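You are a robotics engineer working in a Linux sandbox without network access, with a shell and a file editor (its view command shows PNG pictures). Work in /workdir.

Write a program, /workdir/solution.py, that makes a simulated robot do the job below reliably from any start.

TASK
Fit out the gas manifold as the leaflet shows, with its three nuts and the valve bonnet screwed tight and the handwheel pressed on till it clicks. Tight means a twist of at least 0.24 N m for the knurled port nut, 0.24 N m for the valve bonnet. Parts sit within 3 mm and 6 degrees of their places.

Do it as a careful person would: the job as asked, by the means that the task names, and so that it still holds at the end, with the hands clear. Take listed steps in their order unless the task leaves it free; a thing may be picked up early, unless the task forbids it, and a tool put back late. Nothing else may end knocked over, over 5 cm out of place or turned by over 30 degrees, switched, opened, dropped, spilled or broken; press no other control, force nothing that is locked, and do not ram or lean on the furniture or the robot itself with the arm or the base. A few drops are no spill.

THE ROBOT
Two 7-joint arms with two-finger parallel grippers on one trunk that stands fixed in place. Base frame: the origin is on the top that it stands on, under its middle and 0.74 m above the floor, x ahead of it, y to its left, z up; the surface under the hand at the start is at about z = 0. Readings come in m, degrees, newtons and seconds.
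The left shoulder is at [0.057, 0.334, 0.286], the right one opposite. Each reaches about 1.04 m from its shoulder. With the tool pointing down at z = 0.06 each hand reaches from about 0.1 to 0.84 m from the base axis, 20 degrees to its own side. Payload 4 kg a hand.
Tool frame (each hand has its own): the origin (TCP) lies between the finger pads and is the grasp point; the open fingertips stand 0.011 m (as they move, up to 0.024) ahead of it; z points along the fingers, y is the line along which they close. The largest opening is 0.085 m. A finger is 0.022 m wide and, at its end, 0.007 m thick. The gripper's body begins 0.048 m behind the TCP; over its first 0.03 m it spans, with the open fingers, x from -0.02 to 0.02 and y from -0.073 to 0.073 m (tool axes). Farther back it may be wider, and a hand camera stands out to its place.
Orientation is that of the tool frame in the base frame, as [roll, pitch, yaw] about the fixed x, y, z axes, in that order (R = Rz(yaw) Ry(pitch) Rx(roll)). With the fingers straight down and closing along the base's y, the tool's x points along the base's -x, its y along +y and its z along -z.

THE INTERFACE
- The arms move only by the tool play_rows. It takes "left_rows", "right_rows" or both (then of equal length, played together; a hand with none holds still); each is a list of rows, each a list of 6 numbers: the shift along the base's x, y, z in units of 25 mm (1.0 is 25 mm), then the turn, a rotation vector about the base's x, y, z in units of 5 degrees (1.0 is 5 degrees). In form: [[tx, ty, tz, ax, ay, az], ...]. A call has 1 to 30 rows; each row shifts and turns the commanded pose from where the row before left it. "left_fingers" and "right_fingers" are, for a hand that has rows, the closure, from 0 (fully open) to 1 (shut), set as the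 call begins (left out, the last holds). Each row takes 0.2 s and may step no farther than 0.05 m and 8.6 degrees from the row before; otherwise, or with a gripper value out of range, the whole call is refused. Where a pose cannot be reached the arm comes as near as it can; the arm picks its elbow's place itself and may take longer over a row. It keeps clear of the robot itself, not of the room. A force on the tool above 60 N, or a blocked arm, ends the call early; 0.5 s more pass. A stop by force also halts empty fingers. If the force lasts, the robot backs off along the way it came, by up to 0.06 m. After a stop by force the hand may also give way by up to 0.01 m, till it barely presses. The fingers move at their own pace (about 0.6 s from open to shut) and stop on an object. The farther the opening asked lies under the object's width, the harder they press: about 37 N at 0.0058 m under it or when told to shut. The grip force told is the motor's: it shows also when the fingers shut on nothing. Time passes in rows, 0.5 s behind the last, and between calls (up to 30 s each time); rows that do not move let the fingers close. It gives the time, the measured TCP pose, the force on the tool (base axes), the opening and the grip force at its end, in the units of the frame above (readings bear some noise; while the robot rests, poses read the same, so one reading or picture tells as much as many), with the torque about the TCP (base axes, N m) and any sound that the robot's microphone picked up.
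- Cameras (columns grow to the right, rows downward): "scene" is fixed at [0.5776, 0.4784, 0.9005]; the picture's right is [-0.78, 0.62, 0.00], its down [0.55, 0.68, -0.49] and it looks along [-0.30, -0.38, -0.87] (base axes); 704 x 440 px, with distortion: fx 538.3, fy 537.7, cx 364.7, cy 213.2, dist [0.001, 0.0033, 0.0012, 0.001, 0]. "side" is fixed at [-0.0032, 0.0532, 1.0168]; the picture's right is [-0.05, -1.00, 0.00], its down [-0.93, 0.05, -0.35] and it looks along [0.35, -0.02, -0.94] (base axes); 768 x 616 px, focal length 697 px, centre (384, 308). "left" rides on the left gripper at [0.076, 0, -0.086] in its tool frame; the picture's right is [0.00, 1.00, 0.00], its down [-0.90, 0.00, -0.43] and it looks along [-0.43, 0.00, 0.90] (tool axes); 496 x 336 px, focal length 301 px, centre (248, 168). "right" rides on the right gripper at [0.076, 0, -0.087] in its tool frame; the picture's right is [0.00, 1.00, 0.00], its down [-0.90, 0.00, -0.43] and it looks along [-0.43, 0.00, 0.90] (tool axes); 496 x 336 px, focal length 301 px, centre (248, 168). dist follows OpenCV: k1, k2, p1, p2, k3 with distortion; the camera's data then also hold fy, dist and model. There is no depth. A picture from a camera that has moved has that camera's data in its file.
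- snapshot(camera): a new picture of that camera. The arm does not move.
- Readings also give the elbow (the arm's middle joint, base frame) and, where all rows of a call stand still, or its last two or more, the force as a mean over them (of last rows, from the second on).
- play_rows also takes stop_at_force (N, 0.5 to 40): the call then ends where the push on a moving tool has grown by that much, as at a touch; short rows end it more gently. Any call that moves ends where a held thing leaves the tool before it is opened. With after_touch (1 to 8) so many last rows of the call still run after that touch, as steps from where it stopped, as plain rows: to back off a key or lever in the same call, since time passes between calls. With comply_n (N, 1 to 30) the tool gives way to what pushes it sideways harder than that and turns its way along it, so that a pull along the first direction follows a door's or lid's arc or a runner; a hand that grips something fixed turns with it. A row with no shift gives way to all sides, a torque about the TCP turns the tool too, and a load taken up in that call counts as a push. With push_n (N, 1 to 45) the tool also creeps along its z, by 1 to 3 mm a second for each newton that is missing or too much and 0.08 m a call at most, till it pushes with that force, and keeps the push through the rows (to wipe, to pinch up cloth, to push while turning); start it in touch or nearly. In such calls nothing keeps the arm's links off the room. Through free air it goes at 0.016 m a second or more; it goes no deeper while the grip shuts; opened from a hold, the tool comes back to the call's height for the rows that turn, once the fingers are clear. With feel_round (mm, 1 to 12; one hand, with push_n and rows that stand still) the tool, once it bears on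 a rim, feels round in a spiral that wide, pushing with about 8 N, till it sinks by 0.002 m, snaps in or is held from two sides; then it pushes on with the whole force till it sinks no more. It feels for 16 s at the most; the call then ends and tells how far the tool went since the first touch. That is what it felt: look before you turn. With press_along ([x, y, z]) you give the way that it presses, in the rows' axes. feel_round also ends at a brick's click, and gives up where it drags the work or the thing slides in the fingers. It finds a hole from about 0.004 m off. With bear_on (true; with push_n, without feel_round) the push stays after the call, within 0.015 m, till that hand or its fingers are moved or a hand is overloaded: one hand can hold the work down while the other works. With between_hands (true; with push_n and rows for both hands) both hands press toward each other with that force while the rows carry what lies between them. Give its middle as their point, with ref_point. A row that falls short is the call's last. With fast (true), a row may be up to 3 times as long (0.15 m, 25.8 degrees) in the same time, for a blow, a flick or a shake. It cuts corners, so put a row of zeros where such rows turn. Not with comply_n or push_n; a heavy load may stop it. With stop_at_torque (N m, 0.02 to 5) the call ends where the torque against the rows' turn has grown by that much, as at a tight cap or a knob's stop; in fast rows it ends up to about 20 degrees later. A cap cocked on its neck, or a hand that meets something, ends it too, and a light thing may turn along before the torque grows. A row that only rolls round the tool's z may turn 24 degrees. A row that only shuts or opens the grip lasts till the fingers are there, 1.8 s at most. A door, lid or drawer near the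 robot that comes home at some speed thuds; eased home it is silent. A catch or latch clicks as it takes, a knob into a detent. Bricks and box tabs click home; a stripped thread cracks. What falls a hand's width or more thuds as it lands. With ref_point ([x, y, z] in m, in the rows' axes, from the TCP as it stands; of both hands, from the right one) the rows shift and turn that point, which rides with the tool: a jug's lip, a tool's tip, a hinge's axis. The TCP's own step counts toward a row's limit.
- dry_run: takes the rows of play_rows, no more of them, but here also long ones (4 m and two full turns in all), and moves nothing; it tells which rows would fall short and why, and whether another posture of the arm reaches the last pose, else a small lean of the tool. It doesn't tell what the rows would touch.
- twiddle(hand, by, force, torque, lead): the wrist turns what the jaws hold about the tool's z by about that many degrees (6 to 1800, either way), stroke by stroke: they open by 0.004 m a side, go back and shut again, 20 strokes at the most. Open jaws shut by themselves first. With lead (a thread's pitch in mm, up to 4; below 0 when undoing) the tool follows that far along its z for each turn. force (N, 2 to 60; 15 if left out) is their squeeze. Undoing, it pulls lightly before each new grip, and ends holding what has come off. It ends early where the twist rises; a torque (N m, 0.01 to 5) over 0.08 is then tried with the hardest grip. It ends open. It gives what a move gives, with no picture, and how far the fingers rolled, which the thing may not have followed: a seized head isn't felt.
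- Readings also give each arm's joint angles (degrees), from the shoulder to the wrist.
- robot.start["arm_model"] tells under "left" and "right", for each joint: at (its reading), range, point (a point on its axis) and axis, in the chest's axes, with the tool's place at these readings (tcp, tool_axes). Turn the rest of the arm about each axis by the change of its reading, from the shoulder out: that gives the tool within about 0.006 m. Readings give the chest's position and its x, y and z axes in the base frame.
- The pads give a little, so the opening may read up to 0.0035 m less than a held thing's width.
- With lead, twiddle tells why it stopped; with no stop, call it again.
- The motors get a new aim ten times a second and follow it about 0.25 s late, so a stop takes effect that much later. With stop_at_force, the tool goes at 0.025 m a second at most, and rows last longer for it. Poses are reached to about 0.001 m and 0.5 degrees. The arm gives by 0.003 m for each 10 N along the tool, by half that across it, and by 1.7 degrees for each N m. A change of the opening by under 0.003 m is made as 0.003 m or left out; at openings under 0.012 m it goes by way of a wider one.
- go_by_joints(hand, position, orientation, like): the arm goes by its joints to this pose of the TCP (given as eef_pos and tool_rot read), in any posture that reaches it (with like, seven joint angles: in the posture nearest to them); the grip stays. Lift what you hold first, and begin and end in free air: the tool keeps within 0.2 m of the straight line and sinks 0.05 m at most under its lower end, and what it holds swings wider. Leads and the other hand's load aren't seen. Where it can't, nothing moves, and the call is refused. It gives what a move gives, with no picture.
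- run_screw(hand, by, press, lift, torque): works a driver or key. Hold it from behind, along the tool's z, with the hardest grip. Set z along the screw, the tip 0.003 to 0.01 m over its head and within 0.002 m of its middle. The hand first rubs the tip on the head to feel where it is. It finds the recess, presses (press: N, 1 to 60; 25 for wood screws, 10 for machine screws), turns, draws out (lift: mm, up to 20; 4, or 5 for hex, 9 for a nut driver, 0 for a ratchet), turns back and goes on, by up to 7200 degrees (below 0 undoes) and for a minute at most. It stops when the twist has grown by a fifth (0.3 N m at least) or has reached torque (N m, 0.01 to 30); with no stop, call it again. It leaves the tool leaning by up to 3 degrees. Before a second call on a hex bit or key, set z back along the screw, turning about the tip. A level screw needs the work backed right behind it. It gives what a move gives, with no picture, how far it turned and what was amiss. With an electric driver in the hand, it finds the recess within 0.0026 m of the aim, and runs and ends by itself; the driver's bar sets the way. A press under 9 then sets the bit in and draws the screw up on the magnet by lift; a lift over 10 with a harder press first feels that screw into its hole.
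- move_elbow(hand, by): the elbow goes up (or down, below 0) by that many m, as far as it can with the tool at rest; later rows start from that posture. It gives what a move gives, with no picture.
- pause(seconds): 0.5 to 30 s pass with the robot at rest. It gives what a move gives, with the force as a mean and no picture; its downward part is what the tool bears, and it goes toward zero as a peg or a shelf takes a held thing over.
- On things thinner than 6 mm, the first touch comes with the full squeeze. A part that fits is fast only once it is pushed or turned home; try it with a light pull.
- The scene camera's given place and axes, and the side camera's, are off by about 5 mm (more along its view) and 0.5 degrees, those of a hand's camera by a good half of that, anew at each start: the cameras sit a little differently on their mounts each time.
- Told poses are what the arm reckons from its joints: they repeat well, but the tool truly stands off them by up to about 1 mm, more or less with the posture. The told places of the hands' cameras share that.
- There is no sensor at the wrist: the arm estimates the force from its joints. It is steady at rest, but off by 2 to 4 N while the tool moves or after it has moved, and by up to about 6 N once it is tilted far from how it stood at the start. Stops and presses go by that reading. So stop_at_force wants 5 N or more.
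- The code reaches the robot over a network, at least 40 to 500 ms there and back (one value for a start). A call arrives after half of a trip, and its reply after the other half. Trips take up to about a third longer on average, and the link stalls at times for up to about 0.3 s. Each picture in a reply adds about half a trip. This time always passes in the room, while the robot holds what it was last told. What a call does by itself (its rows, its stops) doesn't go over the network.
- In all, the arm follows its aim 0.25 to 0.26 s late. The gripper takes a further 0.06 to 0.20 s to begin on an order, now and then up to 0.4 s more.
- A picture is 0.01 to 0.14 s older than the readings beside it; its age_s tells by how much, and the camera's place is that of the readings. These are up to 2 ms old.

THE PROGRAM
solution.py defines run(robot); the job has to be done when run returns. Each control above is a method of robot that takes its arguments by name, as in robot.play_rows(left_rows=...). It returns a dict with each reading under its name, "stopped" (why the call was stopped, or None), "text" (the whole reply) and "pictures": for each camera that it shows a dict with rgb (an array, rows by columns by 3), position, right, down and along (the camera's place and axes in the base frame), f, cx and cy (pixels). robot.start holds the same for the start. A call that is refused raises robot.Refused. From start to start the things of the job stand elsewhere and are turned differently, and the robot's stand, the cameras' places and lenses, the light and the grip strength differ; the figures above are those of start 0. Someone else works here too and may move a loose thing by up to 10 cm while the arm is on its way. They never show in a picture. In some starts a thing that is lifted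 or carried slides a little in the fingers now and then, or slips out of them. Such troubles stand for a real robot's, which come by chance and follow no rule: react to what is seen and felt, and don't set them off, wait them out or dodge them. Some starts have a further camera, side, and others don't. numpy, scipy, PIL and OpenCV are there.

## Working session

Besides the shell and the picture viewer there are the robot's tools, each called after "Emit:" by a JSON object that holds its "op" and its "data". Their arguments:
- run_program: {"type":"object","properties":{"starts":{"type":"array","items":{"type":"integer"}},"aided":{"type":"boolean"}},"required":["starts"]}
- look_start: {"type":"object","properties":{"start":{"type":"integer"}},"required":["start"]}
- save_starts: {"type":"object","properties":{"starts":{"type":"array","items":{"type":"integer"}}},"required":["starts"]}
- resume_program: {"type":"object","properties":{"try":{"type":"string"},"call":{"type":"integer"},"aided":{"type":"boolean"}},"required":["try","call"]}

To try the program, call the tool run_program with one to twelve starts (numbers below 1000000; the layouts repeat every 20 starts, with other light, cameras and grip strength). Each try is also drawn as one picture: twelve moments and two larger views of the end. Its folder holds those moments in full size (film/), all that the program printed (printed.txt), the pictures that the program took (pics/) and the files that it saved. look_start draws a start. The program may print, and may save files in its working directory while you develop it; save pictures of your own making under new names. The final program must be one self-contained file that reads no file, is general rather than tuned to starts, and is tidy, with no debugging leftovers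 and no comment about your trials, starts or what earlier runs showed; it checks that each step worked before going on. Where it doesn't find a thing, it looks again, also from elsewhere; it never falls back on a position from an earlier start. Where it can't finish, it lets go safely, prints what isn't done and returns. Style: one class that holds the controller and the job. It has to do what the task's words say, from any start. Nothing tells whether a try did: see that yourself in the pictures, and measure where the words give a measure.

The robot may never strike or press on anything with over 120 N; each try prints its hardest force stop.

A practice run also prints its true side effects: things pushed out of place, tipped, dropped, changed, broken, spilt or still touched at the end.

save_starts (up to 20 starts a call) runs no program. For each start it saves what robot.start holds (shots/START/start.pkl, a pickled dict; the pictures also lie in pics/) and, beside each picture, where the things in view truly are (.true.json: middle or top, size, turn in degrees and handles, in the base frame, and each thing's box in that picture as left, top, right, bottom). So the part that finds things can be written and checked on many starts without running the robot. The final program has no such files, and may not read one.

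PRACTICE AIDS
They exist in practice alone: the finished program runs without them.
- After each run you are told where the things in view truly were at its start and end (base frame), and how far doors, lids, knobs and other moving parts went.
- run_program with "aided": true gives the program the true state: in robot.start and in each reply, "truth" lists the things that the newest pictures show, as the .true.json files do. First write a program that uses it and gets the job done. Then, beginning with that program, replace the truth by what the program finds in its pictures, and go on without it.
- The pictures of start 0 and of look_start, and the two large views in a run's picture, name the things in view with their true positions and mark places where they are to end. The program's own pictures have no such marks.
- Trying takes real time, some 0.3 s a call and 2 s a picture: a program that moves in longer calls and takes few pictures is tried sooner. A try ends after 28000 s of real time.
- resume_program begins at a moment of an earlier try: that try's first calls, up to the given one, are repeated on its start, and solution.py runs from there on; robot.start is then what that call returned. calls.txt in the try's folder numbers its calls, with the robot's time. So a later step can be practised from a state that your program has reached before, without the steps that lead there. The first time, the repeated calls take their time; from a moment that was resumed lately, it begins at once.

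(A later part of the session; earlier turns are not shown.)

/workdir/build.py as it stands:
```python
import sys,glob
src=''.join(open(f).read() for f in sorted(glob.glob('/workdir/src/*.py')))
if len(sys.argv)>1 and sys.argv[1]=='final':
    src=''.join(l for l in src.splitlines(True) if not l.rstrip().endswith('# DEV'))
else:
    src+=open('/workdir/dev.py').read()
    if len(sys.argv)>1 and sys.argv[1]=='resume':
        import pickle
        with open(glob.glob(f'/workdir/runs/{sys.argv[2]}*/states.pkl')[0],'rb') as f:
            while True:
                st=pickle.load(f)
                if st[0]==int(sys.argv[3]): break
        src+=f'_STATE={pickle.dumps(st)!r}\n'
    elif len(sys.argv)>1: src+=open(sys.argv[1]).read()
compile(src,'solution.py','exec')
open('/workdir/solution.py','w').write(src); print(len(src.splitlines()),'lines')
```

```bash
cd /workdir; cat src/50_job.py; cat dev.py
```

```text
    # ------------------------------------------------------------------ fitting

    def bring_to(self, hand, port):
        """Carry the held part to just above what it goes on; gives the pose that would seat it."""
        stack, held = self.stack(port), self.held[hand]
        guide = max(stack, key=lambda thing: thing.centre[2] + thing.shape.top)
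        entry = guide.centre + guide.shape.top * UP
        rise = entry[2] - held.shape.foot - held.shape.rest
        seated, gaps = self.seating_poses(hand, held, port)
        back = -tool_axes(seated)[..., 0] * (1, 1, 0)
        for share in (0.3, 0.6, 1.0):
            aside = shifted(seated, (rise + 0.018) * UP + 0.04 * share * back)
            gaps = np.minimum(gaps, self.clearance(hand, aside, held.width, held) - 0.002)
        cost = self.effort(hand, aside) - 400 * np.minimum(gaps, 0.012)
        if not any(gaps[index] > 0 and self.travel(hand, aside[index]) for index in cost.argsort()):
            raise RuntimeError(f"there is no way to the {port} port")
        view = self.snap(hand)
        seen = self.measure_held(hand, view)
        found = self.relocate([view], guide, 0.003, [*(t for t in stack if t is not guide), seen])
        self.log("  guide", guide.kind, found.centre - guide.centre, found.score)  # DEV
        if found.score > FAIR_SCORE:
            entry = entry + found.centre - guide.centre
        self.take_up_pose(hand)
        above = poses_placing(held.centre + held.shape.foot * held.axis, entry + 0.004 * UP,
                              np.r_[self.aim[hand][3], self.upright_pitch(held)])
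        across = np.r_[above[:2], max(above[2], self.aim[hand][2]), above[3:]]
        self.go(hand, across, above, step=0.012)
        self.line_up(hand, above[:3])
        self.log("  above", self.position(hand) - above[:3], self.check_line(hand, port))  # DEV
        return shifted(above, -(rise + 0.004) * UP)

    def insert(self, hand, port):
        """Lower the held part into its place and let go of it."""
        kind = self.held[hand].kind
        for _ in range(3):
            seated = self.bring_to(hand, port)
            start = self.aim[hand]
            if self.lower(hand, seated):
                break
            self.go(hand, np.r_[self.aim[hand][:2], start[2] + 0.008, start[3:]], step=0.008)
        else:
            self.stack(port)[-1].checked = False
            raise RuntimeError(f"the {kind} does not go into place at the {port} port")
        left = self.let_go(hand)
        self.fitted[port].append(body(kind, np.r_[left.centre[:2], left.shape.rest]))

    def lower(self, hand, seated):
        """Go down to the pose that seats the held part, feeling for the way; True once there."""
        def short():
            return self.position(hand)[2] - seated[2]

        kind = self.held[hand].kind
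        if kind == "ring":
            self.touch_down(hand, self.lowest(hand) - PORT_TOP - 0.001)
            self.line_up(hand, seated[:3])
            self.log("  down", self.check_line(hand, None))  # DEV
            return True
        self.touch_down(hand, short() + 0.002)
        self.log("  down", short(), self.reading[hand + "_wrist_force"], self.check_line(hand, None))  # DEV
        if kind in TUBES.values() and short() > 0.03:
            if not self.hop_round(hand):
                return False
            self.touch_down(hand, short() + 0.002)
        self.check_hold(hand)
        if short() > 0.003:
            self.feel_round(hand)
            self.touch_down(hand, max(short(), 0) + 0.002)
            self.log("  felt", short(), self.check_line(hand, None))  # DEV
        return short() < 0.003

    def hop_round(self, hand):
        """Try a tube at places round about, lifted between them so as not to tip the ferrule."""
        clear = shifted(self.aim[hand], 0.004 * UP)
        for hop in HOPS @ tool_axes(np.r_[clear[:4], 0])[:, :2].T:
            self.go(hand, np.r_[self.aim[hand][:2], clear[2:]], shifted(clear, hop))
            self.line_up(hand, clear[:3] + hop)
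            self.touch_down(hand, 0.012, 6.0, 0.0015)
            self.log("  hop", hop, self.position(hand) - clear[:3], self.check_line(hand, None))  # DEV
            if self.position(hand)[2] < clear[2] - 0.0085:
                return True
        return False

    def feel_round(self, hand):
        self.command("play_rows", **{hand + "_rows": [STILL] * 3}, push_n=10.0, feel_round=3.0,
                     press_along=[0.0, 0.0, -1.0])
        self.log("  feel", str(self.reading["stopped"])[:80])  # DEV
        self.take_up_pose(hand)
        self.check_hold(hand)

    def press_on(self, hand, thing):
        """Push the handwheel down its stem with the shut fingertips, and listen for the click."""
        above = np.r_[thing.centre[:2], thing.centre[2] + thing.shape.top + tip_reach(0.0) + 0.01,
                      self.aim[hand][3], 0]
        self.set_fingers(hand, 0.0)
        if not self.travel(hand, above):
            raise RuntimeError("there is no way to the handwheel")
        self.touch_down(hand, 0.036, 34.0)
        thing.clicked = any(sound in self.reading["text"] for sound in ("snap", "click"))
        self.go(hand, shifted(above, 0.02 * UP), step=0.012)

    def screw_tight(self, hand, thing):
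        """Run a nut or the bonnet down its thread and tighten it with a measured twist."""
        form, width = thing.shape, 2 * thing.shape.radius
        pose = np.r_[thing.centre[:2], form.seat + form.foot - 0.002 + tip_reach(width), 0, 0]
        pose[3] = SIDE[hand] * posture(hand, pose)[0][6] + STROKE / 2
        self.set_fingers(hand, width + 0.012)
        if not self.travel(hand, shifted(pose, BACK_OFF * UP)):
            raise RuntimeError(f"there is no way to the {thing.kind}")
        pose[3] = self.aim[hand][3]
        loose = thing.centre[2] - form.seat
        self.go(hand, shifted(pose, loose * UP), step=0.004, stop_at_force=8.0)
        twist = 0.0
        for _ in range(9):
            if thing.centre[2] > form.seat:
                self.stroke(hand, thing, pose)
            else:
                twist = self.tighten(hand, thing, pose)
                if twist >= TIGHT:
                    break
                if twist < TIGHT * 0.6:
                    self.stroke(hand, thing, pose)
        self.go(hand, shifted(self.aim[hand], BACK_OFF * UP), step=0.012)
        if twist < TIGHT:
            raise RuntimeError(f"the {thing.kind} does not get tight")

    def roll_to(self, hand, heading):
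        return self.play(hand, [np.r_[self.aim[hand][:3], heading, self.aim[hand][4]]], turn=22.0)

    def stroke(self, hand, thing, pose):
        """Turn a threaded part by a roll of the wrist, in a light grip that slips at the end."""
        form, width = thing.shape, 2 * thing.shape.radius
        self.roll_to(hand, pose[3])
        self.go(hand, shifted(pose, (thing.centre[2] - form.seat) * UP))
        self.line_up(hand, pose[:3])
        self.set_fingers(hand, width - 0.002)
        self.roll_to(hand, pose[3] - STROKE)
        self.log("  stroke", self.position(hand), self.reading[hand + "_wrist_force"], self.reading[hand + "_torque"][2], self.reading[hand + "_grip_force"], self.reading[hand + "_joint angles"], self.check_line(hand, None, thing))  # DEV
        self.set_fingers(hand, width + 0.012)
        sunk = (form.rest - form.seat) * STROKE / THREAD_TURN
        thing.centre[2] = max(form.seat, thing.centre[2] - sunk)

    def tighten(self, hand, thing, pose):
        """A slow turn with the hardest grip, which slips at a safe twist; gives that twist."""
        def twists(steps):
            for _ in range(steps):
                self.play(hand, [self.aim[hand] - (0, 0, 0, 5, 0)])
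                yield self.reading[hand + "_torque"][2]

        width = 2 * thing.shape.radius
        self.roll_to(hand, pose[3] - STROKE + 70)
        self.line_up(hand, pose[:3])
        free = list(twists(3))
        self.set_fingers(hand, width - 0.008)
        gripped = list(twists(8))
        self.set_fingers(hand, width + 0.012)
        self.log("  tighten", free, gripped, self.check_line(hand, None, thing))  # DEV
        return np.mean(sorted(gripped)[-3:]) - np.mean(free)

    def verify(self, hand, port):
        """Look at the part last put on a port: whether it shows, and whether it sits right."""
        *beneath, thing = self.stack(port)
        kind, slants, reach, tilt_limit = thing.kind, (20, 35), 0.004, 6.0
        if kind == "ring":  # its outline merges with its mirror image in the bore
            kind, slants, reach, tilt_limit = "ring's hole", (12, 20), 0.002, 13.0
        expected = body(kind, np.r_[beneath[0].centre[:2], thing.shape.seat])
        self.set_fingers(hand, FULL_OPENING)
        target, views = expected.centre + thing.shape.top * UP / 2, []
        for slant in slants:
            views.append(self.look(hand, target, 0.17, slant, views))
        shifts = grid(reach, 0.0005, np.arange(-4, 8) * 0.001)
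        rough = body(kind, expected.centre + self.best_shift(views, [expected], shifts, beneath)[0])
        found = self.refine(views, rough, 0.002, 0.6 * tilt_limit, beneath)
        aside = (found.centre - expected.centre) * (1, 1, 0)
        high = found.centre[2] - thing.shape.seat
        self.log("verify", thing.kind, port, aside[:2], high, tilt_of(found.axis), found.score, self.check(found))  # DEV
        shows = found.score > (GOOD_SCORE if thing.kind == "ring" else FAIR_SCORE)
        if not (shows and abs(high) < 0.0026 and tilt_of(found.axis) < tilt_limit
                and np.linalg.norm(aside) < (0.0025 if kind == "ferrule" else reach + 0.0015)):
            return shows, False
        thing.centre = expected.centre
        if kind in THREADED:  # the manifold slides a little while they are turned
            self.kit_origin = self.kit_origin + aside
            for part in itertools.chain(*self.fitted.values()):
                part.centre = part.centre + aside
        return True, True

    def square_up(self, hand, port, take_off=False):
        """Close the fingers on the part last put on a port, from two sides in turn, to centre it.

        Over a ring they slide on the port's rim and sweep in whatever of it stands out.  With
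        take_off they lift the part off the port instead.  Gives whether they met it.
        """
        seat, *_, thing = self.stack(port)
        width = 2 * thing.shape.radius
        if thing.kind == "ring":
            tips, wide, narrow = PORT_TOP - 0.0025, width + 0.003, width - 0.005
        else:
            tips = max(thing.centre[2] + thing.shape.pinch, PORT_TOP + 0.001)
            wide, narrow = width + 0.016, width - 0.003
        pose = np.r_[seat.centre[:2], tips + tip_reach(width), self.aim[hand][3], 0]
        self.set_fingers(hand, wide)
        for _ in range(2):
            pose[3] += SIDE[hand] * np.copysign(90, posture(hand, pose)[0][6])
            if not self.travel(hand, shifted(pose, BACK_OFF * UP)):
                raise RuntimeError(f"there is no way to the {port} port")
            self.line_up(hand, pose[:3])
            self.touch_down(hand, self.position(hand)[2] - pose[2])
            self.set_fingers(hand, narrow)
            met = self.opening(hand) > width - 0.0015
            self.log("  square up", met, self.opening(hand), self.position(hand) - pose[:3], self.reading[hand + "_wrist_force"], self.check_line(hand, None, thing))  # DEV
            if met and take_off:
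                self.held[hand] = self.in_tool(thing, self.position(hand), tool_axes(pose),
                                               self.opening(hand))
                self.go(hand, shifted(self.aim[hand], BACK_OFF * UP), step=0.003, stop_at_force=8.0)
                break
            if met:
                self.touch_down(hand, 0.004)
            self.set_fingers(hand, wide)
            self.go(hand, shifted(self.aim[hand], BACK_OFF * UP), step=0.012)
        return met

    def fell_into_place(self, kind, port):
        """Whether a part that slipped from the fingers over its port has dropped onto it."""
        seat, lost = self.port(port).centre, self.last_seen.get(kind, np.zeros(3))
        if lost[2] < PORT_TOP or apart(lost, seat) > 0.04:
            return False
        self.last_seen[kind] = lost * (1, 1, 0)
        self.fitted[port].append(body(kind, np.r_[seat[:2], SHAPES[kind].rest]))
        there = False
        try:
            there = self.square_up(self.in_use, port)
            if kind == "ring":
                there = self.verify(self.in_use, port)[0]
        finally:
            if not there:
                self.fitted[port].pop()
        self.log("fell into place", there)  # DEV
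        return there

    def fit(self, kind, port):
        """Carry out one step of the leaflet, or go on with it where it was left."""
        stack = self.fitted[port]
        self.empty_hands()
        if not (stack and stack[-1].kind == kind or self.fell_into_place(kind, port)):
            self.insert(self.fetch(kind, port), port)
        hand, thing = self.in_use, stack[-1]
        for last in (False, False, True):
            if kind == "ring":
                self.square_up(hand, port)
            elif kind in THREADED:
                self.screw_tight(hand, thing)
            elif kind == "handwheel" and not thing.clicked:
                self.press_on(hand, thing)
            there, sits_right = self.verify(hand, port)
            thing.checked = sits_right and (thing.clicked or kind != "handwheel")
            if thing.checked:
                return
            take_off = last and not (sits_right or thing.clicked or kind in (*THREADED, "ring"))
            if kind != "ring":
                there = self.square_up(hand, port, take_off)
            if take_off or not there:
                self.last_seen[kind] = stack.pop().centre * (1, 1, 0)
                break
        raise RuntimeError(f"the {kind} does not sit right at the {port} port")

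    def to_do(self):
        return [(kind, port) for kind, port in STEPS
                if not any(thing.kind == kind and thing.checked for thing in self.fitted[port])]

    def recover(self):
        """After a failed step: bring both hands into free air and put down what is held."""
        for hand in SIDE:
            here = self.aim[hand]
            if self.clearance(hand, here[None], self.opening(hand), self.held[hand])[0] < 0.01:
                self.play(hand, [shifted(here, 0.04 * UP)], step=0.004, stop_at_force=15.0)
        with contextlib.suppress(RuntimeError):
            self.empty_hands()

    def attempt(self, action, *arguments):
        """Try something once; True if it worked.  Raises only when it has failed many times."""
        try:
            action(*arguments)
        except RuntimeError as trouble:
            self.log("TROUBLE", trouble)  # DEV
            self.recover()
            self.failures[action.__name__, arguments] += 1
            if self.failures[action.__name__, arguments] >= TRIES:
                raise
            return False
        return True

    def prepare(self):
        for hand in SIDE:
            self.make_ready(hand)
        self.find_manifold()
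        frames = [self.calibrate(hand) for hand in SIDE]
        self.kit_origin, self.kit_yaw = (np.mean(values, axis=0) for values in zip(*frames))

    def take_inventory(self):
        self.read_stores()
        self.survey(SCATTERED, self.kit_point((-0.2, 0.45, 0)), *OVERVIEW)

    def run(self):
        try:
            for action in (self.prepare, self.take_inventory):
                while not self.attempt(action):
                    continue
            while self.to_do():
                self.log("STEP", self.to_do()[0])  # DEV
                self.attempt(self.fit, *self.to_do()[0])
        except RuntimeError as trouble:
            print(f"Stopped: {trouble}.")
            print("Not done:", ", ".join(f"{kind} at {port}" for kind, port in self.to_do()))
        else:
            print("The manifold is fitted out.")
        for hand in SIDE:
            if not self.attempt(self.park, hand):
                self.attempt(self.park, hand)


def run(robot):
    ManifoldJob(robot).run()


# ---- development wrapper: logs only, the truth is never given to the job
import pickle, time, traceback, re as _re
np.set_printoptions(precision=4, suppress=True, linewidth=250)
_NAMES = {"ring's hole": 'ring', 'ring': 'ring', 'ferrule': 'ferrule', 'copper pipe': 'copper', 'ceramic tube': 'ceramic', 'blanking rod': 'rod', 'nut': 'nut', 'poppet': 'poppet', 'bonnet': 'bonnet', 'handwheel': 'handwheel', 'port': 'manifold', 'vent': 'manifold'}
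class _Spy:
    def __init__(s, robot):
        s.r = robot; s.start = robot.start if 'left_eef_pos' in robot.start else robot.pause(seconds=0.5); s.Refused = robot.Refused; s.truth = robot.start.get('truth') or []; s.n = 0; s.t = 0; s.tn = 0
    def __getattr__(s, name):
        def call(**k):
            s.n += 1
            r = getattr(s.r, name)(**k)
            s.t = r.get('time', s.t)
            if r.get('truth'): s.truth = r['truth']; s.tn = s.n
            heard = [l for l in r['text'].split('\n') if 'heard' in l]
            if r['stopped'] or heard:
                with open('log.txt', 'a') as f: print(f'   [{s.n} {name}]', str(r['stopped'])[:110], heard, file=f)
            return r
        return call
def _log(self, *a):
    if a[0] == 'STEP':
        with open('states.pkl', 'ab') as f: pickle.dump((self.robot.n, {k: v for k, v in self.__dict__.items() if k not in ('robot', 'reading', 'prepare', 'take_inventory')}), f)
    t = ' '.join(str(x) for x in a)
    t = _re.sub(r'np\.(float|int)\d+\(([^)]*)\)', r'\2', t)
    t = _re.sub(r'(\d\.\d{4})\d+', r'\1', t)
    with open('log.txt', 'a') as f: print(f'{self.robot.n} p{len(_VIEWS)} {self.robot.t:.0f}s', _re.sub(' +', ' ', t), file=f)
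_VIEWS = []
def _keep(self, view, picture):
    ok, png = cv2.imencode('.jpg', picture['rgb'], [cv2.IMWRITE_JPEG_QUALITY, 97, cv2.IMWRITE_JPEG_SAMPLING_FACTOR, cv2.IMWRITE_JPEG_SAMPLING_FACTOR_444])
    _VIEWS.append(1)
    with open('views.pkl', 'ab') as f:
        pickle.dump(dict(n=self.robot.n, hand=view.hand, pic={k: v for k, v in picture.items() if k != 'rgb'}, jpg=png, opening=view.opening, tcp=view.tcp, truth=self.robot.truth,
            state=dict(mount=self.mount, white=self.white, kit_origin=self.kit_origin, kit_yaw=self.kit_yaw, aim=self.aim,
                 loose=[(t.kind, t.centre, t.axis, t.stand and (t.stand.kind, t.stand.centre), t.score) for t in self.loose], fitted={p: [(t.kind, t.centre) for t in v] for p, v in self.fitted.items()},
                 held={h: v and (v.kind, v.centre, v.axis, v.width) for h, v in self.held.items()})), f)
def _near(self, kind, p):
    c = [t for t in self.robot.truth if _NAMES[kind] in t['name']]
    return min(c, key=lambda t: np.linalg.norm(np.array(t['centre']) - p)) if c else None
def _check(self, thing):
    t = _near(self, thing.kind, thing.centre)
    return '' if t is None else f"| TRUE {t['centre']} tilt {t.get('tilt')} err {((thing.centre - t['centre']) * 1000).round(1)}"
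def _check_held(self, hand):
    t = _near(self, self.held[hand].kind, self.position(hand))
    return '' if t is None else f"| TRUE held {(t['centre'] - self.position(hand)) @ self.orientation(hand)} tilt {t.get('tilt')} age {self.robot.n - self.robot.tn}"
def _check_line(self, hand, port, thing=None):
    t = _near(self, (thing or self.held[hand]).kind, self.position(hand))
    return '' if t is None else f"| TRUE {t['centre']} tilt {t.get('tilt')} yaw {t['yaw']} age {self.robot.n - self.robot.tn}"
ManifoldJob.log, ManifoldJob.keep, ManifoldJob.check, ManifoldJob.check_held, ManifoldJob.check_line = _log, _keep, _check, _check_held, _check_line
def run(robot):
    job = ManifoldJob(_Spy(robot))
    if '_STATE' in globals():
        job.robot.n, state = pickle.loads(_STATE); job.__dict__.update(state)
        job.prepare = job.take_inventory = lambda: None
        job.reading = job.robot.pause(seconds=0.5)
        for t in job.loose + sum(job.fitted.values(), []): t.shape = SHAPES[t.kind]
        for k, v in ManifoldJob(job.robot).__dict__.items(): job.__dict__.setdefault(k, v)
    try: job.run()
    except Exception:
        job.log(traceback.format_exc()); raise
    job.log('END cpu', time.process_time())
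```

```bash
cd /workdir; python build.py final; awk 'length>100' solution.py | head; python build.py; timeout 500 python t10.py 2>&1 | tail -40 | cut -c1-200
```

```text
1873 lines
1974 lines
turning plan {'cost': np.float64(2.25), 'hand': 'right', 'pose': array([  0.3562,  -0.2757,   0.0462, 300.    , -45.    ]), 'width': np.float64(0.0412), 'pitch': 45, 'stands': np.True_} [-0.0011  0.  
  now [ 0.3646 -0.2502  0.0192] [0. 0. 1.] 0.8
grasp right [  0.3646  -0.2502   0.0367 340.       0.    ] 0.0 2.3522701561818615
 -> True 0.7
===== nut
turning plan {'cost': np.float64(30.125), 'hand': 'left', 'pose': array([0.2523, 0.2   , 0.0486, 0.    , 5.    ]), 'width': np.float64(0.0355), 'pitch': 0, 'stands': np.False_} [-0.      0.      0.026
  now [0.2048 0.03   0.0282] [ 0.5    0.866 -0.   ] 0.5
turning plan {'cost': np.float64(2.25), 'hand': 'left', 'pose': array([  0.2125,   0.0433,   0.0467, 240.    , -40.    ]), 'width': np.float64(0.0355), 'pitch': 50, 'stands': np.True_} [0.0002 0.     
  now [ 0.2445 -0.2901  0.0221] [0. 0. 1.] 0.9
grasp right [  0.2475  -0.2849   0.0366 240.     -15.    ] -15.000000000000002 12.643832587139368
 -> True 0.1
===== nut
turning plan {'cost': np.float64(20.0), 'hand': 'left', 'pose': array([0.4698, 0.2   , 0.0465, 0.    , 0.    ]), 'width': np.float64(0.0355), 'pitch': 0, 'stands': np.False_} [-0.0002  0.      0.0183]
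  now [0.2048 0.03   0.0282] [0.5   0.866 0.   ] 1.6
turning plan {'cost': np.float64(2.25), 'hand': 'left', 'pose': array([  0.2125,   0.0433,   0.0467, 240.    , -40.    ]), 'width': np.float64(0.0355), 'pitch': 50, 'stands': np.True_} [0.0002 0.     
  now [ 0.2445 -0.2901  0.0221] [0. 0. 1.] 1.0
grasp right [  0.2475  -0.2849   0.0366 240.     -15.    ] -15.000000000000002 12.643832587139368
 -> True 0.1
===== ferrule
turning plan {'cost': np.float64(3.8994974390440422), 'hand': 'right', 'pose': array([  0.45  ,   0.1066,   0.0408, 270.    , -10.    ]), 'width': np.float64(0.0195), 'pitch': 60, 'stands': np.True_} 
  now [ 0.4046 -0.2102  0.0168] [0. 0. 1.] 2.5
grasp right [  0.4046  -0.2102   0.0393 340.       0.    ] 0.0 2.5732624427911794
 -> True 0.6
===== copper pipe
turning plan {'cost': np.float64(20.125), 'hand': 'left', 'pose': array([0.2516, 0.2   , 0.0359, 0.    , 5.    ]), 'width': np.float64(0.011699999999999999), 'pitch': 0, 'stands': np.False_} [-0.0001 
  now [0.2048 0.03   0.0163] [0.5   0.866 0.   ] 0.9
turning plan {'cost': np.float64(20.0), 'hand': 'left', 'pose': array([ 0.2048,  0.0299,  0.0359, 60.    ,  0.    ]), 'width': np.float64(0.011699999999999999), 'pitch': 0, 'stands': np.False_} [-0.00
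grasp left [  0.2179   0.0526   0.0367 240.     -35.    ] 54.99999999999999 30.531378506280177
 -> True 1.5
===== copper pipe
turning plan {'cost': np.float64(20.25), 'hand': 'right', 'pose': array([  0.4516,  -0.0001,   0.0259, 360.    ,  10.    ]), 'width': np.float64(0.0772), 'pitch': 0, 'stands': np.False_} [-0.0001  0.0
  now [ 0.2448 -0.0101  0.0163] [ 0.342   0.9397 -0.    ] 32.4
turning plan {'cost': np.float64(20.0), 'hand': 'right', 'pose': array([  0.2447,  -0.0102,   0.0359, 250.    ,   0.    ]), 'width': np.float64(0.011699999999999999), 'pitch': 0, 'stands': np.False_} 
grasp right [  0.2537   0.0145   0.0367 250.     -35.    ] 55.0 30.907582292767984
 -> True 2.5
===== ring
turning plan {'cost': np.float64(5.114229665462741), 'hand': 'left', 'pose': array([  0.2458,   0.2015,   0.0356, 160.    ,  -5.    ]), 'width': np.float64(0.019), 'pitch': 0, 'stands': np.True_} [0.0
  now [0.2449 0.1099 0.0119] [0. 0. 1.] 0.4
grasp left [  0.2449   0.1099   0.0347 350.       0.    ] 0.0 7.2336309657078335
 -> True 0.1
```

Emit:
{"op": "run_program", "data": {"starts": [50,51,52,53,54,55,56,57,58,59], "aided": false}}

```text
start 50: the program ran to its end; ended at 1378 s after 742 calls; force stops 0; side effects: none; picture: runs/029_start50/film.png
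truly, at the start (base frame, m): seal ring middle [0.36, 0.27, 0.021], turned -90.0 degrees; brass ferrule middle [0.225, 0.16, 0.017], turned -117.0 degrees; copper inlet pipe middle [0.46, 0.168, 0.049], turned -90.0 degrees; seal ring middle [0.36, 0.215, 0.021], turned -90.0 degrees; brass ferrule middle [0.185, -0.083, 0.007], turned 103.0 degrees; ceramic probe tube middle [0.46, 0.272, 0.049], turned -90.0 degrees; seal ring middle [0.36, 0.16, 0.021], turned -90.0 degrees; brass ferrule middle [0.31, 0.195, 0.017], turned 110.0 degrees; blanking rod middle [0.46, 0.22, 0.049], turned -90.0 degrees; valve poppet middle [0.481, -0.42, 0.024], turned 54.0 degrees; knurled port nut middle [0.294, 0.002, 0.022], turned -86.0 degrees; knurled port nut middle [0.291, -0.2, 0.022], turned 152.0 degrees; knurled port nut middle [0.3, -0.349, 0.022], turned 127.0 degrees; valve bonnet middle [0.376, -0.316, 0.031], turned 89.0 degrees; valve handwheel middle [0.419, -0.412, 0.019], turned -71.0 degrees; wool carton middle [0.684, -0.17, 0.495], turned -93.0 degrees
truly, at the end (base frame, m): seal ring middle [0.414, -0.11, 0.094], turned -138.0 degrees; brass ferrule middle [0.414, -0.111, 0.103], turned -124.0 degrees; copper inlet pipe middle [0.415, 0.049, 0.111], turned -101.0 degrees; seal ring middle [0.414, -0.03, 0.094], turned -115.0 degrees; brass ferrule middle [0.414, -0.03, 0.103], turned 74.0 degrees; ceramic probe tube middle [0.414, -0.03, 0.111], turned -121.0 degrees; seal ring middle [0.415, 0.05, 0.094], turned -102.0 degrees; brass ferrule middle [0.415, 0.049, 0.103], turned 99.0 degrees; blanking rod middle [0.414, -0.111, 0.111], turned -126.0 degrees; valve poppet middle [0.413, -0.19, 0.095], turned 74.0 degrees; knurled port nut middle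 [0.415, 0.05, 0.102], turned -90.0 degrees; knurled port nut middle [0.414, -0.03, 0.102], turned 141.0 degrees; knurled port nut middle [0.414, -0.11, 0.102], turned 163.0 degrees; valve bonnet middle [0.413, -0.19, 0.11], turned 71.0 degrees; valve handwheel middle [0.413, -0.19, 0.128], turned -26.0 degrees; gas manifold middle [0.414, -0.07, 0.054], turned -90.0 degrees
The manifold is fitted out.

start 51: the program ran to its end; ended at 1445 s after 765 calls; force stops 0; side effects: none; picture: runs/029_start51/film.png
truly, at the start (base frame, m): seal ring middle [0.36, 0.37, 0.021], turned -90.0 degrees; brass ferrule middle [0.175, 0.134, 0.007], turned -15.0 degrees; copper inlet pipe middle [0.46, 0.268, 0.049], turned -90.0 degrees; seal ring middle [0.36, 0.315, 0.021], turned -90.0 degrees; brass ferrule middle [0.281, 0.19, 0.017], turned 101.0 degrees; ceramic probe tube middle [0.46, 0.372, 0.049], turned -90.0 degrees; seal ring middle [0.36, 0.26, 0.021], turned -90.0 degrees; brass ferrule middle [0.256, -0.012, 0.017], turned -167.0 degrees; blanking rod middle [0.46, 0.32, 0.049], turned -90.0 degrees; valve poppet middle [0.534, -0.358, 0.024], turned 5.0 degrees; knurled port nut middle [0.19, 0.26, 0.017], turned -167.0 degrees; knurled port nut middle [0.187, 0.011, 0.017], turned 13.0 degrees; knurled port nut middle [0.224, -0.192, 0.022], turned 178.0 degrees; valve bonnet middle [0.524, -0.22, 0.031], turned -101.0 degrees; valve handwheel middle [0.413, -0.272, 0.019], turned -111.0 degrees; wool carton middle [0.684, -0.07, 0.495], turned -93.0 degrees
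truly, at the end (base frame, m): seal ring middle [0.415, 0.07, 0.094], turned -145.0 degrees; brass ferrule middle [0.414, -0.01, 0.103], turned -9.0 degrees; copper inlet pipe middle [0.415, 0.15, 0.111], turned -105.0 degrees; seal ring middle [0.414, -0.01, 0.094], turned -132.0 degrees; brass ferrule middle [0.415, 0.15, 0.103], turned 111.0 degrees; ceramic probe tube middle [0.415, 0.07, 0.111], turned -120.0 degrees; seal ring middle [0.415, 0.15, 0.094], turned -97.0 degrees; brass ferrule middle [0.415, 0.07, 0.103], turned -178.0 degrees; blanking rod middle [0.414, -0.01, 0.111], turned -129.0 degrees; valve poppet middle [0.414, -0.09, 0.095], turned 39.0 degrees; knurled port nut middle [0.415, 0.15, 0.102], turned -125.0 degrees; knurled port nut middle [0.415, 0.07, 0.102], turned 49.0 degrees; knurled port nut middle [0.414, -0.01, 0.102], turned 176.0 degrees; valve bonnet middle [0.414, -0.09, 0.11], turned -92.0 degrees; valve handwheel middle [0.414, -0.09, 0.128], turned -86.0 degrees; gas manifold middle [0.415, 0.03, 0.054], turned -90.0 degrees
The manifold is fitted out.

start 52: the program ran to its end; ended at 1479 s after 763 calls; force stops 0; side effects: none; picture: runs/029_start52/film.png
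truly, at the start (base frame, m): seal ring middle [0.36, 0.37, 0.021], turned -90.0 degrees; brass ferrule middle [0.176, 0.167, 0.007], turned 160.0 degrees; copper inlet pipe middle [0.46, 0.268, 0.049], turned -90.0 degrees; seal ring middle [0.36, 0.315, 0.021], turned -90.0 degrees; brass ferrule middle [0.266, 0.249, 0.017], turned -168.0 degrees; ceramic probe tube middle [0.46, 0.372, 0.049], turned -90.0 degrees; seal ring middle [0.36, 0.26, 0.021], turned -90.0 degrees; brass ferrule middle [0.305, 0.255, 0.017], turned -105.0 degrees; blanking rod middle [0.46, 0.32, 0.049], turned -90.0 degrees; valve poppet middle [0.467, -0.347, 0.024], turned 158.0 degrees; knurled port nut middle [0.184, -0.102, 0.012], turned 31.0 degrees; knurled port nut middle [0.177, 0.003, 0.012], turned 127.0 degrees; knurled port nut middle [0.187, -0.218, 0.017], turned 152.0 degrees; valve bonnet middle [0.408, -0.35, 0.031], turned 83.0 degrees; valve handwheel middle [0.433, -0.234, 0.019], turned 65.0 degrees; gas manifold middle [0.415, 0.03, 0.054], turned -90.0 degrees
truly, at the end (base frame, m): brass ferrule middle [0.415, -0.01, 0.103], turned 101.0 degrees; copper inlet pipe middle [0.416, 0.15, 0.111], turned -115.0 degrees; brass ferrule middle [0.415, 0.07, 0.103], turned -178.0 degrees; ceramic probe tube middle [0.415, 0.07, 0.111], turned -141.0 degrees; brass ferrule middle [0.416, 0.15, 0.103], turned -120.0 degrees; blanking rod middle [0.415, -0.01, 0.111], turned -146.0 degrees; valve poppet middle [0.414, -0.09, 0.095], turned -145.0 degrees; knurled port nut middle [0.415, 0.07, 0.102], turned 12.0 degrees; knurled port nut middle [0.416, 0.15, 0.102], turned 142.0 degrees; knurled port nut middle [0.415, -0.01, 0.102], turned 108.0 degrees; valve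 bonnet middle [0.414, -0.09, 0.11], turned 96.0 degrees; valve handwheel middle [0.414, -0.09, 0.128], turned 85.0 degrees; gas manifold middle [0.415, 0.03, 0.054], turned -90.0 degrees; manifold kit board middle [0.37, 0.03, 0.015], turned -90.0 degrees; tape carton middle [0.684, 0.29, 0.49], turned -88.0 degrees; gel carton middle [0.689, -0.31, 0.508], turned -88.0 degrees
The manifold is fitted out.

start 53: the program ran to its end; ended at 1554 s after 839 calls; force stops 0; side effects: none; picture: runs/029_start53/film.png
truly, at the start (base frame, m): seal ring middle [0.31, 0.37, 0.021], turned -90.0 degrees; brass ferrule middle [0.252, 0.368, 0.017], turned 46.0 degrees; copper inlet pipe middle [0.41, 0.268, 0.049], turned -90.0 degrees; seal ring middle [0.31, 0.315, 0.021], turned -90.0 degrees; brass ferrule middle [0.129, 0.289, 0.007], turned 13.0 degrees; ceramic probe tube middle [0.41, 0.372, 0.049], turned -90.0 degrees; seal ring middle [0.31, 0.26, 0.021], turned -90.0 degrees; brass ferrule middle [0.159, 0.249, 0.017], turned -175.0 degrees; blanking rod middle [0.41, 0.32, 0.049], turned -90.0 degrees; valve poppet middle [0.366, -0.239, 0.024], turned -175.0 degrees; knurled port nut middle [0.204, -0.079, 0.022], turned -38.0 degrees; knurled port nut middle [0.143, -0.199, 0.018], turned -175.0 degrees; knurled port nut middle [0.143, -0.005, 0.018], turned -59.0 degrees; valve bonnet middle [0.482, -0.26, 0.031], turned -72.0 degrees; valve handwheel middle [0.286, -0.348, 0.019], turned 119.0 degrees; gas manifold middle [0.365, 0.03, 0.054], turned -90.0 degrees
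truly, at the end (base frame, m): seal ring middle [0.365, -0.01, 0.094], turned -156.0 degrees; brass ferrule middle [0.365, 0.07, 0.103], turned -26.0 degrees; copper inlet pipe middle [0.365, 0.15, 0.111], turned -115.0 degrees; seal ring middle [0.365, 0.07, 0.094], turned -138.0 degrees; brass ferrule middle [0.365, -0.009, 0.103], turned 80.0 degrees; ceramic probe tube middle [0.365, 0.07, 0.111], turned -141.0 degrees; seal ring middle [0.365, 0.151, 0.094], turned -98.0 degrees; brass ferrule middle [0.365, 0.15, 0.103], turned -155.0 degrees; blanking rod middle [0.365, -0.01, 0.111], turned -139.0 degrees; valve poppet middle [0.365, -0.09, 0.095], turned -145.0 degrees; knurled port nut middle [0.365, 0.07, 0.102], turned -66.0 degrees; knurled port nut middle [0.365, -0.01, 0.102], turned 114.0 degrees; knurled port nut middle [0.365, 0.15, 0.102], turned -74.0 degrees; valve bonnet middle [0.364, -0.09, 0.11], turned -69.0 degrees; valve handwheel middle [0.364, -0.09, 0.128], turned -176.0 degrees; gas manifold middle [0.365, 0.03, 0.054], turned -90.0 degrees
The manifold is fitted out.

start 54: the program ran to its end; ended at 1628 s after 732 calls; force stops 0; side effects: none; picture: runs/029_start54/film.png
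truly, at the start (base frame, m): seal ring middle [0.31, 0.22, 0.021], turned -90.0 degrees; brass ferrule middle [0.171, 0.108, 0.017], turned -115.0 degrees; copper inlet pipe middle [0.41, 0.118, 0.049], turned -90.0 degrees; seal ring middle [0.31, 0.165, 0.021], turned -90.0 degrees; brass ferrule middle [0.228, -0.02, 0.017], turned -119.0 degrees; ceramic probe tube middle [0.41, 0.222, 0.049], turned -90.0 degrees; seal ring middle [0.31, 0.11, 0.021], turned -90.0 degrees; brass ferrule middle [0.179, -0.046, 0.017], turned 24.0 degrees; blanking rod middle [0.41, 0.17, 0.049], turned -90.0 degrees; valve poppet middle [0.276, -0.451, 0.024], turned 152.0 degrees; knurled port nut middle [0.246, -0.146, 0.022], turned -125.0 degrees; knurled port nut middle [0.168, 0.017, 0.022], turned -143.0 degrees; knurled port nut middle [0.212, -0.277, 0.022], turned -17.0 degrees; valve bonnet middle [0.389, -0.396, 0.031], turned 0.0 degrees; valve handwheel middle [0.422, -0.476, 0.019], turned 112.0 degrees; fuse carton middle [0.645, -0.34, 0.483], turned -86.0 degrees
truly, at the end (base frame, m): seal ring middle [0.363, -0.16, 0.094], turned -126.0 degrees; brass ferrule middle [0.363, -0.159, 0.103], turned -107.0 degrees; copper inlet pipe middle [0.364, 0.0, 0.111], turned -99.0 degrees; seal ring middle [0.364, -0.08, 0.094], turned -123.0 degrees; brass ferrule middle [0.364, 0.0, 0.103], turned -145.0 degrees; ceramic probe tube middle [0.364, -0.079, 0.111], turned -125.0 degrees; seal ring middle [0.364, 0.0, 0.094], turned -86.0 degrees; brass ferrule middle [0.364, -0.08, 0.103], turned -17.0 degrees; blanking rod middle [0.364, -0.16, 0.111], turned -124.0 degrees; valve poppet middle [0.363, -0.239, 0.095], turned -149.0 degrees; knurled port nut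 middle [0.365, 0.0, 0.102], turned -144.0 degrees; knurled port nut middle [0.364, -0.08, 0.102], turned -140.0 degrees; knurled port nut middle [0.363, -0.16, 0.102], turned -54.0 degrees; valve bonnet middle [0.363, -0.24, 0.11], turned -9.0 degrees; valve handwheel middle [0.363, -0.24, 0.128], turned 147.0 degrees; gas manifold middle [0.364, -0.12, 0.054], turned -90.0 degrees
The manifold is fitted out.

start 55: the program ran to its end; ended at 1292 s after 738 calls; force stops 0; side effects: none; picture: runs/029_start55/film.png
truly, at the start (base frame, m): seal ring middle [0.36, 0.32, 0.021], turned -90.0 degrees; brass ferrule middle [0.305, 0.282, 0.017], turned 77.0 degrees; copper inlet pipe middle [0.46, 0.218, 0.049], turned -90.0 degrees; seal ring middle [0.36, 0.265, 0.021], turned -90.0 degrees; brass ferrule middle [0.274, 0.338, 0.017], turned -165.0 degrees; ceramic probe tube middle [0.46, 0.322, 0.049], turned -90.0 degrees; seal ring middle [0.36, 0.21, 0.021], turned -90.0 degrees; brass ferrule middle [0.282, 0.065, 0.017], turned 165.0 degrees; blanking rod middle [0.46, 0.27, 0.049], turned -90.0 degrees; valve poppet middle [0.406, -0.262, 0.024], turned 162.0 degrees; knurled port nut middle [0.172, -0.205, 0.012], turned 160.0 degrees; knurled port nut middle [0.176, -0.117, 0.012], turned -44.0 degrees; knurled port nut middle [0.291, -0.045, 0.022], turned 32.0 degrees; valve bonnet middle [0.52, -0.404, 0.031], turned 39.0 degrees; valve handwheel middle [0.345, -0.267, 0.019], turned 142.0 degrees; gas manifold middle [0.415, -0.02, 0.054], turned -90.0 degrees
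truly, at the end (base frame, m): brass ferrule middle [0.414, 0.02, 0.103], turned 40.0 degrees; copper inlet pipe middle [0.415, 0.099, 0.111], turned -95.0 degrees; seal ring middle [0.414, 0.019, 0.094], turned -116.0 degrees; brass ferrule middle [0.413, -0.06, 0.103], turned 168.0 degrees; ceramic probe tube middle [0.414, 0.02, 0.111], turned -130.0 degrees; brass ferrule middle [0.415, 0.099, 0.103], turned -172.0 degrees; blanking rod middle [0.413, -0.061, 0.111], turned -121.0 degrees; valve poppet middle [0.412, -0.14, 0.095], turned -179.0 degrees; knurled port nut middle [0.413, -0.061, 0.102], turned 128.0 degrees; knurled port nut middle [0.414, 0.019, 0.102], turned -58.0 degrees; knurled port nut middle [0.415, 0.099, 0.102], turned 3.0 degrees; valve bonnet middle [0.412, -0.141, 0.11], turned 52.0 degrees; valve handwheel middle [0.412, -0.141, 0.128], turned 162.0 degrees; gas manifold middle [0.413, -0.021, 0.054], turned -91.0 degrees; gel carton middle [0.689, -0.36, 0.508], turned -88.0 degrees; tape carton middle [0.684, 0.24, 0.49], turned -88.0 degrees
The manifold is fitted out.

start 56: the program ran to its end; ended at 1108 s after 591 calls; force stops 0; side effects: none; picture: runs/029_start56/film.png
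truly, at the start (base frame, m): seal ring middle [0.31, 0.32, 0.021], turned -90.0 degrees; brass ferrule middle [0.158, 0.173, 0.017], turned 29.0 degrees; copper inlet pipe middle [0.41, 0.218, 0.049], turned -90.0 degrees; seal ring middle [0.31, 0.265, 0.021], turned -90.0 degrees; brass ferrule middle [0.165, 0.045, 0.017], turned -60.0 degrees; ceramic probe tube middle [0.41, 0.322, 0.049], turned -90.0 degrees; seal ring middle [0.31, 0.21, 0.021], turned -90.0 degrees; brass ferrule middle [0.213, -0.048, 0.017], turned 124.0 degrees; blanking rod middle [0.41, 0.27, 0.049], turned -90.0 degrees; valve poppet middle [0.398, -0.308, 0.024], turned 171.0 degrees; knurled port nut middle [0.18, -0.127, 0.022], turned 175.0 degrees; knurled port nut middle [0.252, -0.344, 0.022], turned -51.0 degrees; knurled port nut middle [0.17, -0.312, 0.022], turned 58.0 degrees; valve bonnet middle [0.47, -0.277, 0.031], turned -180.0 degrees; valve handwheel middle [0.461, -0.397, 0.019], turned -102.0 degrees; wool carton middle [0.634, -0.12, 0.495], turned -93.0 degrees
truly, at the end (base frame, m): seal ring middle [0.357, 0.118, 0.094], turned -128.0 degrees; brass ferrule middle [0.143, 0.261, 0.017], turned 31.0 degrees; copper inlet pipe middle [0.393, 0.318, 0.049], turned -88.0 degrees; seal ring middle [0.246, 0.442, 0.012], turned -9.0 degrees; brass ferrule middle [0.156, 0.134, 0.017], turned -58.0 degrees; ceramic probe tube middle [0.387, 0.423, 0.049], turned -121.0 degrees; seal ring middle [0.353, 0.198, 0.094], turned -99.0 degrees; brass ferrule middle [0.208, 0.043, 0.017], turned 127.0 degrees; blanking rod middle [0.39, 0.37, 0.049], turned -88.0 degrees; valve poppet middle [0.405, -0.208, 0.024], turned 174.0 degrees; knurled port nut middle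 [0.179, -0.038, 0.022], turned 178.0 degrees; knurled port nut middle [0.261, -0.251, 0.022], turned -48.0 degrees; knurled port nut middle [0.178, -0.223, 0.022], turned 61.0 degrees; valve bonnet middle [0.476, -0.174, 0.031], turned -177.0 degrees; valve handwheel middle [0.472, -0.294, 0.019], turned -100.0 degrees; gas manifold middle [0.359, 0.078, 0.054], turned -87.0 degrees
Stopped: the ring is not in the fingers.
Not done: ring at BLANK, ferrule at GAS, ferrule at PROBE, ferrule at BLANK, copper pipe at GAS, ceramic tube at PROBE, blanking rod at BLANK, nut at GAS, nut at PROBE, nut at BLANK, poppet at VENT, bonnet at VENT, handwheel at VENT

start 57: the program ran to its end; ended at 1779 s after 1030 calls; force stops 0; side effects: none; picture: runs/029_start57/film.png
truly, at the start (base frame, m): seal ring middle [0.31, 0.37, 0.021], turned -90.0 degrees; brass ferrule middle [0.204, 0.198, 0.017], turned -157.0 degrees; copper inlet pipe middle [0.41, 0.268, 0.049], turned -90.0 degrees; seal ring middle [0.31, 0.315, 0.021], turned -90.0 degrees; brass ferrule middle [0.156, 0.406, 0.017], turned 130.0 degrees; ceramic probe tube middle [0.41, 0.372, 0.049], turned -90.0 degrees; seal ring middle [0.31, 0.26, 0.021], turned -90.0 degrees; brass ferrule middle [0.161, 0.319, 0.017], turned -24.0 degrees; blanking rod middle [0.41, 0.32, 0.049], turned -90.0 degrees; valve poppet middle [0.499, -0.325, 0.007], turned -90.0 degrees; knurled port nut middle [0.142, -0.282, 0.018], turned 116.0 degrees; knurled port nut middle [0.193, 0.092, 0.022], turned -117.0 degrees; knurled port nut middle [0.134, -0.088, 0.012], turned -130.0 degrees; valve bonnet middle [0.386, -0.348, 0.031], turned -118.0 degrees; valve handwheel middle [0.303, -0.214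, 0.019], turned 119.0 degrees; tape carton middle [0.634, 0.29, 0.49], turned -88.0 degrees
truly, at the end (base frame, m): seal ring middle [0.363, 0.071, 0.094], turned -156.0 degrees; brass ferrule middle [0.364, 0.151, 0.103], turned -150.0 degrees; copper inlet pipe middle [0.364, 0.151, 0.111], turned -105.0 degrees; seal ring middle [0.363, -0.009, 0.094], turned -97.0 degrees; brass ferrule middle [0.363, -0.009, 0.103], turned 19.0 degrees; ceramic probe tube middle [0.364, 0.071, 0.111], turned -130.0 degrees; seal ring middle [0.364, 0.151, 0.094], turned -100.0 degrees; brass ferrule middle [0.364, 0.071, 0.103], turned -141.0 degrees; blanking rod middle [0.363, -0.009, 0.111], turned -131.0 degrees; valve poppet middle [0.363, -0.089, 0.095], turned 128.0 degrees; knurled port nut middle [0.363, -0.009, 0.102], turned -100.0 degrees; knurled port nut middle [0.364, 0.151, 0.102], turned -108.0 degrees; knurled port nut middle [0.364, 0.071, 0.102], turned -161.0 degrees; valve bonnet middle [0.363, -0.089, 0.11], turned -117.0 degrees; valve handwheel middle [0.363, -0.089, 0.128], turned 130.0 degrees; tape carton middle [0.634, 0.29, 0.49], turned -88.0 degrees
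The manifold is fitted out.

start 58: the program ran to its end; ended at 1375 s after 726 calls; force stops 0; side effects: none; picture: runs/029_start58/film.png
truly, at the start (base frame, m): seal ring middle [0.36, 0.37, 0.021], turned -90.0 degrees; copper inlet pipe middle [0.46, 0.268, 0.049], turned -90.0 degrees; seal ring middle [0.36, 0.315, 0.021], turned -90.0 degrees; brass ferrule middle [0.276, 0.058, 0.017], turned 54.0 degrees; ceramic probe tube middle [0.46, 0.372, 0.049], turned -90.0 degrees; seal ring middle [0.36, 0.26, 0.021], turned -90.0 degrees; brass ferrule middle [0.297, 0.371, 0.017], turned 63.0 degrees; blanking rod middle [0.46, 0.32, 0.049], turned -90.0 degrees; valve poppet middle [0.477, -0.369, 0.014], turned 149.0 degrees; knurled port nut middle [0.216, 0.106, 0.022], turned 67.0 degrees; knurled port nut middle [0.292, 0.186, 0.022], turned 117.0 degrees; knurled port nut middle [0.19, -0.003, 0.017], turned 64.0 degrees; valve bonnet middle [0.38, -0.248, 0.031], turned 164.0 degrees; valve handwheel middle [0.547, -0.288, 0.011], turned 119.0 degrees; gas manifold middle [0.415, 0.03, 0.054], turned -90.0 degrees; manifold leaflet middle [0.64, 0.03, 0.133], turned -90.0 degrees
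truly, at the end (base frame, m): seal ring middle [0.415, -0.01, 0.094], turned -143.0 degrees; copper inlet pipe middle [0.416, 0.15, 0.111], turned -110.0 degrees; seal ring middle [0.415, 0.07, 0.094], turned -120.0 degrees; brass ferrule middle [0.415, 0.15, 0.103], turned 89.0 degrees; ceramic probe tube middle [0.415, 0.07, 0.111], turned -130.0 degrees; seal ring middle [0.416, 0.15, 0.094], turned -100.0 degrees; brass ferrule middle [0.415, 0.07, 0.103], turned 39.0 degrees; blanking rod middle [0.415, -0.01, 0.111], turned -135.0 degrees; valve poppet middle [0.415, -0.09, 0.095], turned -165.0 degrees; knurled port nut middle [0.415, 0.07, 0.102], turned 69.0 degrees; knurled port nut middle [0.415, 0.15, 0.102], turned 109.0 degrees; knurled port nut middle [0.415, -0.01, 0.102], turned -4.0 degrees; valve bonnet middle [0.415, -0.09, 0.11], turned 150.0 degrees; valve handwheel middle [0.415, -0.09, 0.128], turned 157.0 degrees; gas manifold middle [0.415, 0.03, 0.054], turned -90.0 degrees; manifold kit board middle [0.37, 0.03, 0.015], turned -90.0 degrees
The manifold is fitted out.

start 59: the program ran to its end; ended at 2015 s after 910 calls; force stops 0; side effects: none; picture: runs/029_start59/film.png
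truly, at the start (base frame, m): seal ring middle [0.31, 0.32, 0.021], turned -90.0 degrees; brass ferrule middle [0.164, 0.279, 0.017], turned 143.0 degrees; copper inlet pipe middle [0.41, 0.218, 0.049], turned -90.0 degrees; seal ring middle [0.31, 0.265, 0.021], turned -90.0 degrees; brass ferrule middle [0.221, 0.057, 0.017], turned -98.0 degrees; ceramic probe tube middle [0.41, 0.322, 0.049], turned -90.0 degrees; seal ring middle [0.31, 0.21, 0.021], turned -90.0 degrees; brass ferrule middle [0.248, 0.381, 0.011], turned -131.0 degrees; blanking rod middle [0.41, 0.27, 0.049], turned -90.0 degrees; valve poppet middle [0.286, -0.356, 0.024], turned -41.0 degrees; knurled port nut middle [0.209, -0.176, 0.022], turned 143.0 degrees; knurled port nut middle [0.165, 0.028, 0.022], turned -24.0 degrees; knurled port nut middle [0.211, -0.038, 0.022], turned -91.0 degrees; valve bonnet middle [0.439, -0.324, 0.031], turned -84.0 degrees; valve handwheel middle [0.347, -0.269, 0.019], turned -14.0 degrees; manifold leaflet middle [0.59, -0.02, 0.133], turned -90.0 degrees
truly, at the end (base frame, m): seal ring middle [0.364, -0.06, 0.094], turned -132.0 degrees; brass ferrule middle [0.364, 0.02, 0.103], turned 133.0 degrees; copper inlet pipe middle [0.364, 0.101, 0.111], turned -120.0 degrees; seal ring middle [0.364, 0.02, 0.094], turned -130.0 degrees; brass ferrule middle [0.364, 0.101, 0.103], turned -68.0 degrees; ceramic probe tube middle [0.364, 0.02, 0.111], turned -141.0 degrees; seal ring middle [0.364, 0.1, 0.094], turned -99.0 degrees; brass ferrule middle [0.364, -0.06, 0.103], turned 97.0 degrees; blanking rod middle [0.364, -0.06, 0.111], turned -141.0 degrees; valve poppet middle [0.364, -0.14, 0.095], turned 14.0 degrees; knurled port nut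 middle [0.364, -0.06, 0.102], turned 119.0 degrees; knurled port nut middle [0.364, 0.02, 0.102], turned -22.0 degrees; knurled port nut middle [0.364, 0.1, 0.102], turned -119.0 degrees; valve bonnet middle [0.363, -0.14, 0.11], turned -74.0 degrees; valve handwheel middle [0.363, -0.14, 0.128], turned 11.0 degrees; gas manifold middle [0.364, -0.02, 0.054], turned -90.0 degrees
The manifold is fitted out.
```

```bash
cd /workdir; ls runs | tail -12; mkdir -p tmp/src_029; cp src/*.py tmp/src_029/; for s in 50 51 52 53 54 55 56 57 58 59; do echo "== $s"; grep -E "TROUBLE|LOST" runs/029_start$s/log.txt | cut -c1-140; done
```

```text
028_start44
028_start48
029_start50
029_start51
029_start52
029_start53
029_start54
029_start55
029_start56
029_start57
029_start58
029_start59
== 50
602 p105 1125s TROUBLE the fingers missed the poppet
== 51
127 p35 230s LOST ring [0.3595 0.3156 0.0723] 0.0123
127 p35 230s TROUBLE the ring is not in the fingers
216 p51 389s TROUBLE the ferrule is no longer where it was seen
== 52
257 p62 482s TROUBLE the fingers missed the ferrule
== 53
== 54
== 55
523 p101 920s TROUBLE the nut is no longer where it was seen
== 56
137 p36 264s LOST ring [0.3253 0.0303 0.1388] 0.0124
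137 p36 264s TROUBLE the ring is not in the fingers
216 p52 409s TROUBLE the fingers missed the ring
238 p57 450s LOST ring [0.3114 0.051 0.0859] 0.002
238 p57 450s TROUBLE the ring is not in the fingers
306 p79 593s TROUBLE the ring is no longer where it was seen
333 p86 638s LOST ring [0.2244 0.3523 0.0724] 0.014
333 p86 638s TROUBLE the ring is not in the fingers
351 p91 668s TROUBLE the left arm stopped short: None
375 p99 705s TROUBLE the ring is no longer where it was seen
398 p104 744s LOST ring [0.2497 0.4433 0.0689] 0.0144
398 p104 744s TROUBLE the ring is not in the fingers
423 p111 790s TROUBLE the fingers met something on the way to the ring
449 p117 840s LOST ring [ 0.4029 -0.0803 0.141 ] 0.014
449 p117 840s TROUBLE the ring is not in the fingers
525 p141 986s LOST ring [0.2516 0.4433 0.0686] 0.0148
525 p141 986s TROUBLE the ring is not in the fingers
554 p149 1035s LOST ring [0.2498 0.4431 0.0682] 0.0148
554 p149 1035s TROUBLE the ring is not in the fingers
584 p158 1090s LOST ring [ 0.3758 -0.0999 0.1422] 0.0148
584 p158 1090s TROUBLE the ring is not in the fingers
== 57
143 p37 249s TROUBLE the fingers missed the ring
156 p39 268s LOST ring [0.3203 0.1409 0.1356] 0.0132
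156 p39 268s TROUBLE the ring is not in the fingers
281 p69 482s TROUBLE no loose ring was found
314 p78 534s LOST ring [0.3194 0.1426 0.0822] 0.0143
314 p78 534s TROUBLE the ring is not in the fingers
338 p86 574s LOST ring [0.318 0.1409 0.0823] 0.0143
338 p86 574s TROUBLE the ring is not in the fingers
== 58
== 59
177 p43 404s TROUBLE the left arm stopped short: None
205 p49 464s LOST ring [ 0.243 -0.262 0.0712] 0.0144
205 p49 464s TROUBLE the ring is not in the fingers
234 p57 526s LOST ring [ 0.2422 -0.2604 0.0713] 0.0144
234 p57 526s TROUBLE the ring is not in the fingers
694 p140 1545s LOST nut [ 0.2808 -0.1333 0.1351] 0.0299
694 p140 1545s TROUBLE the nut is not in the fingers
```

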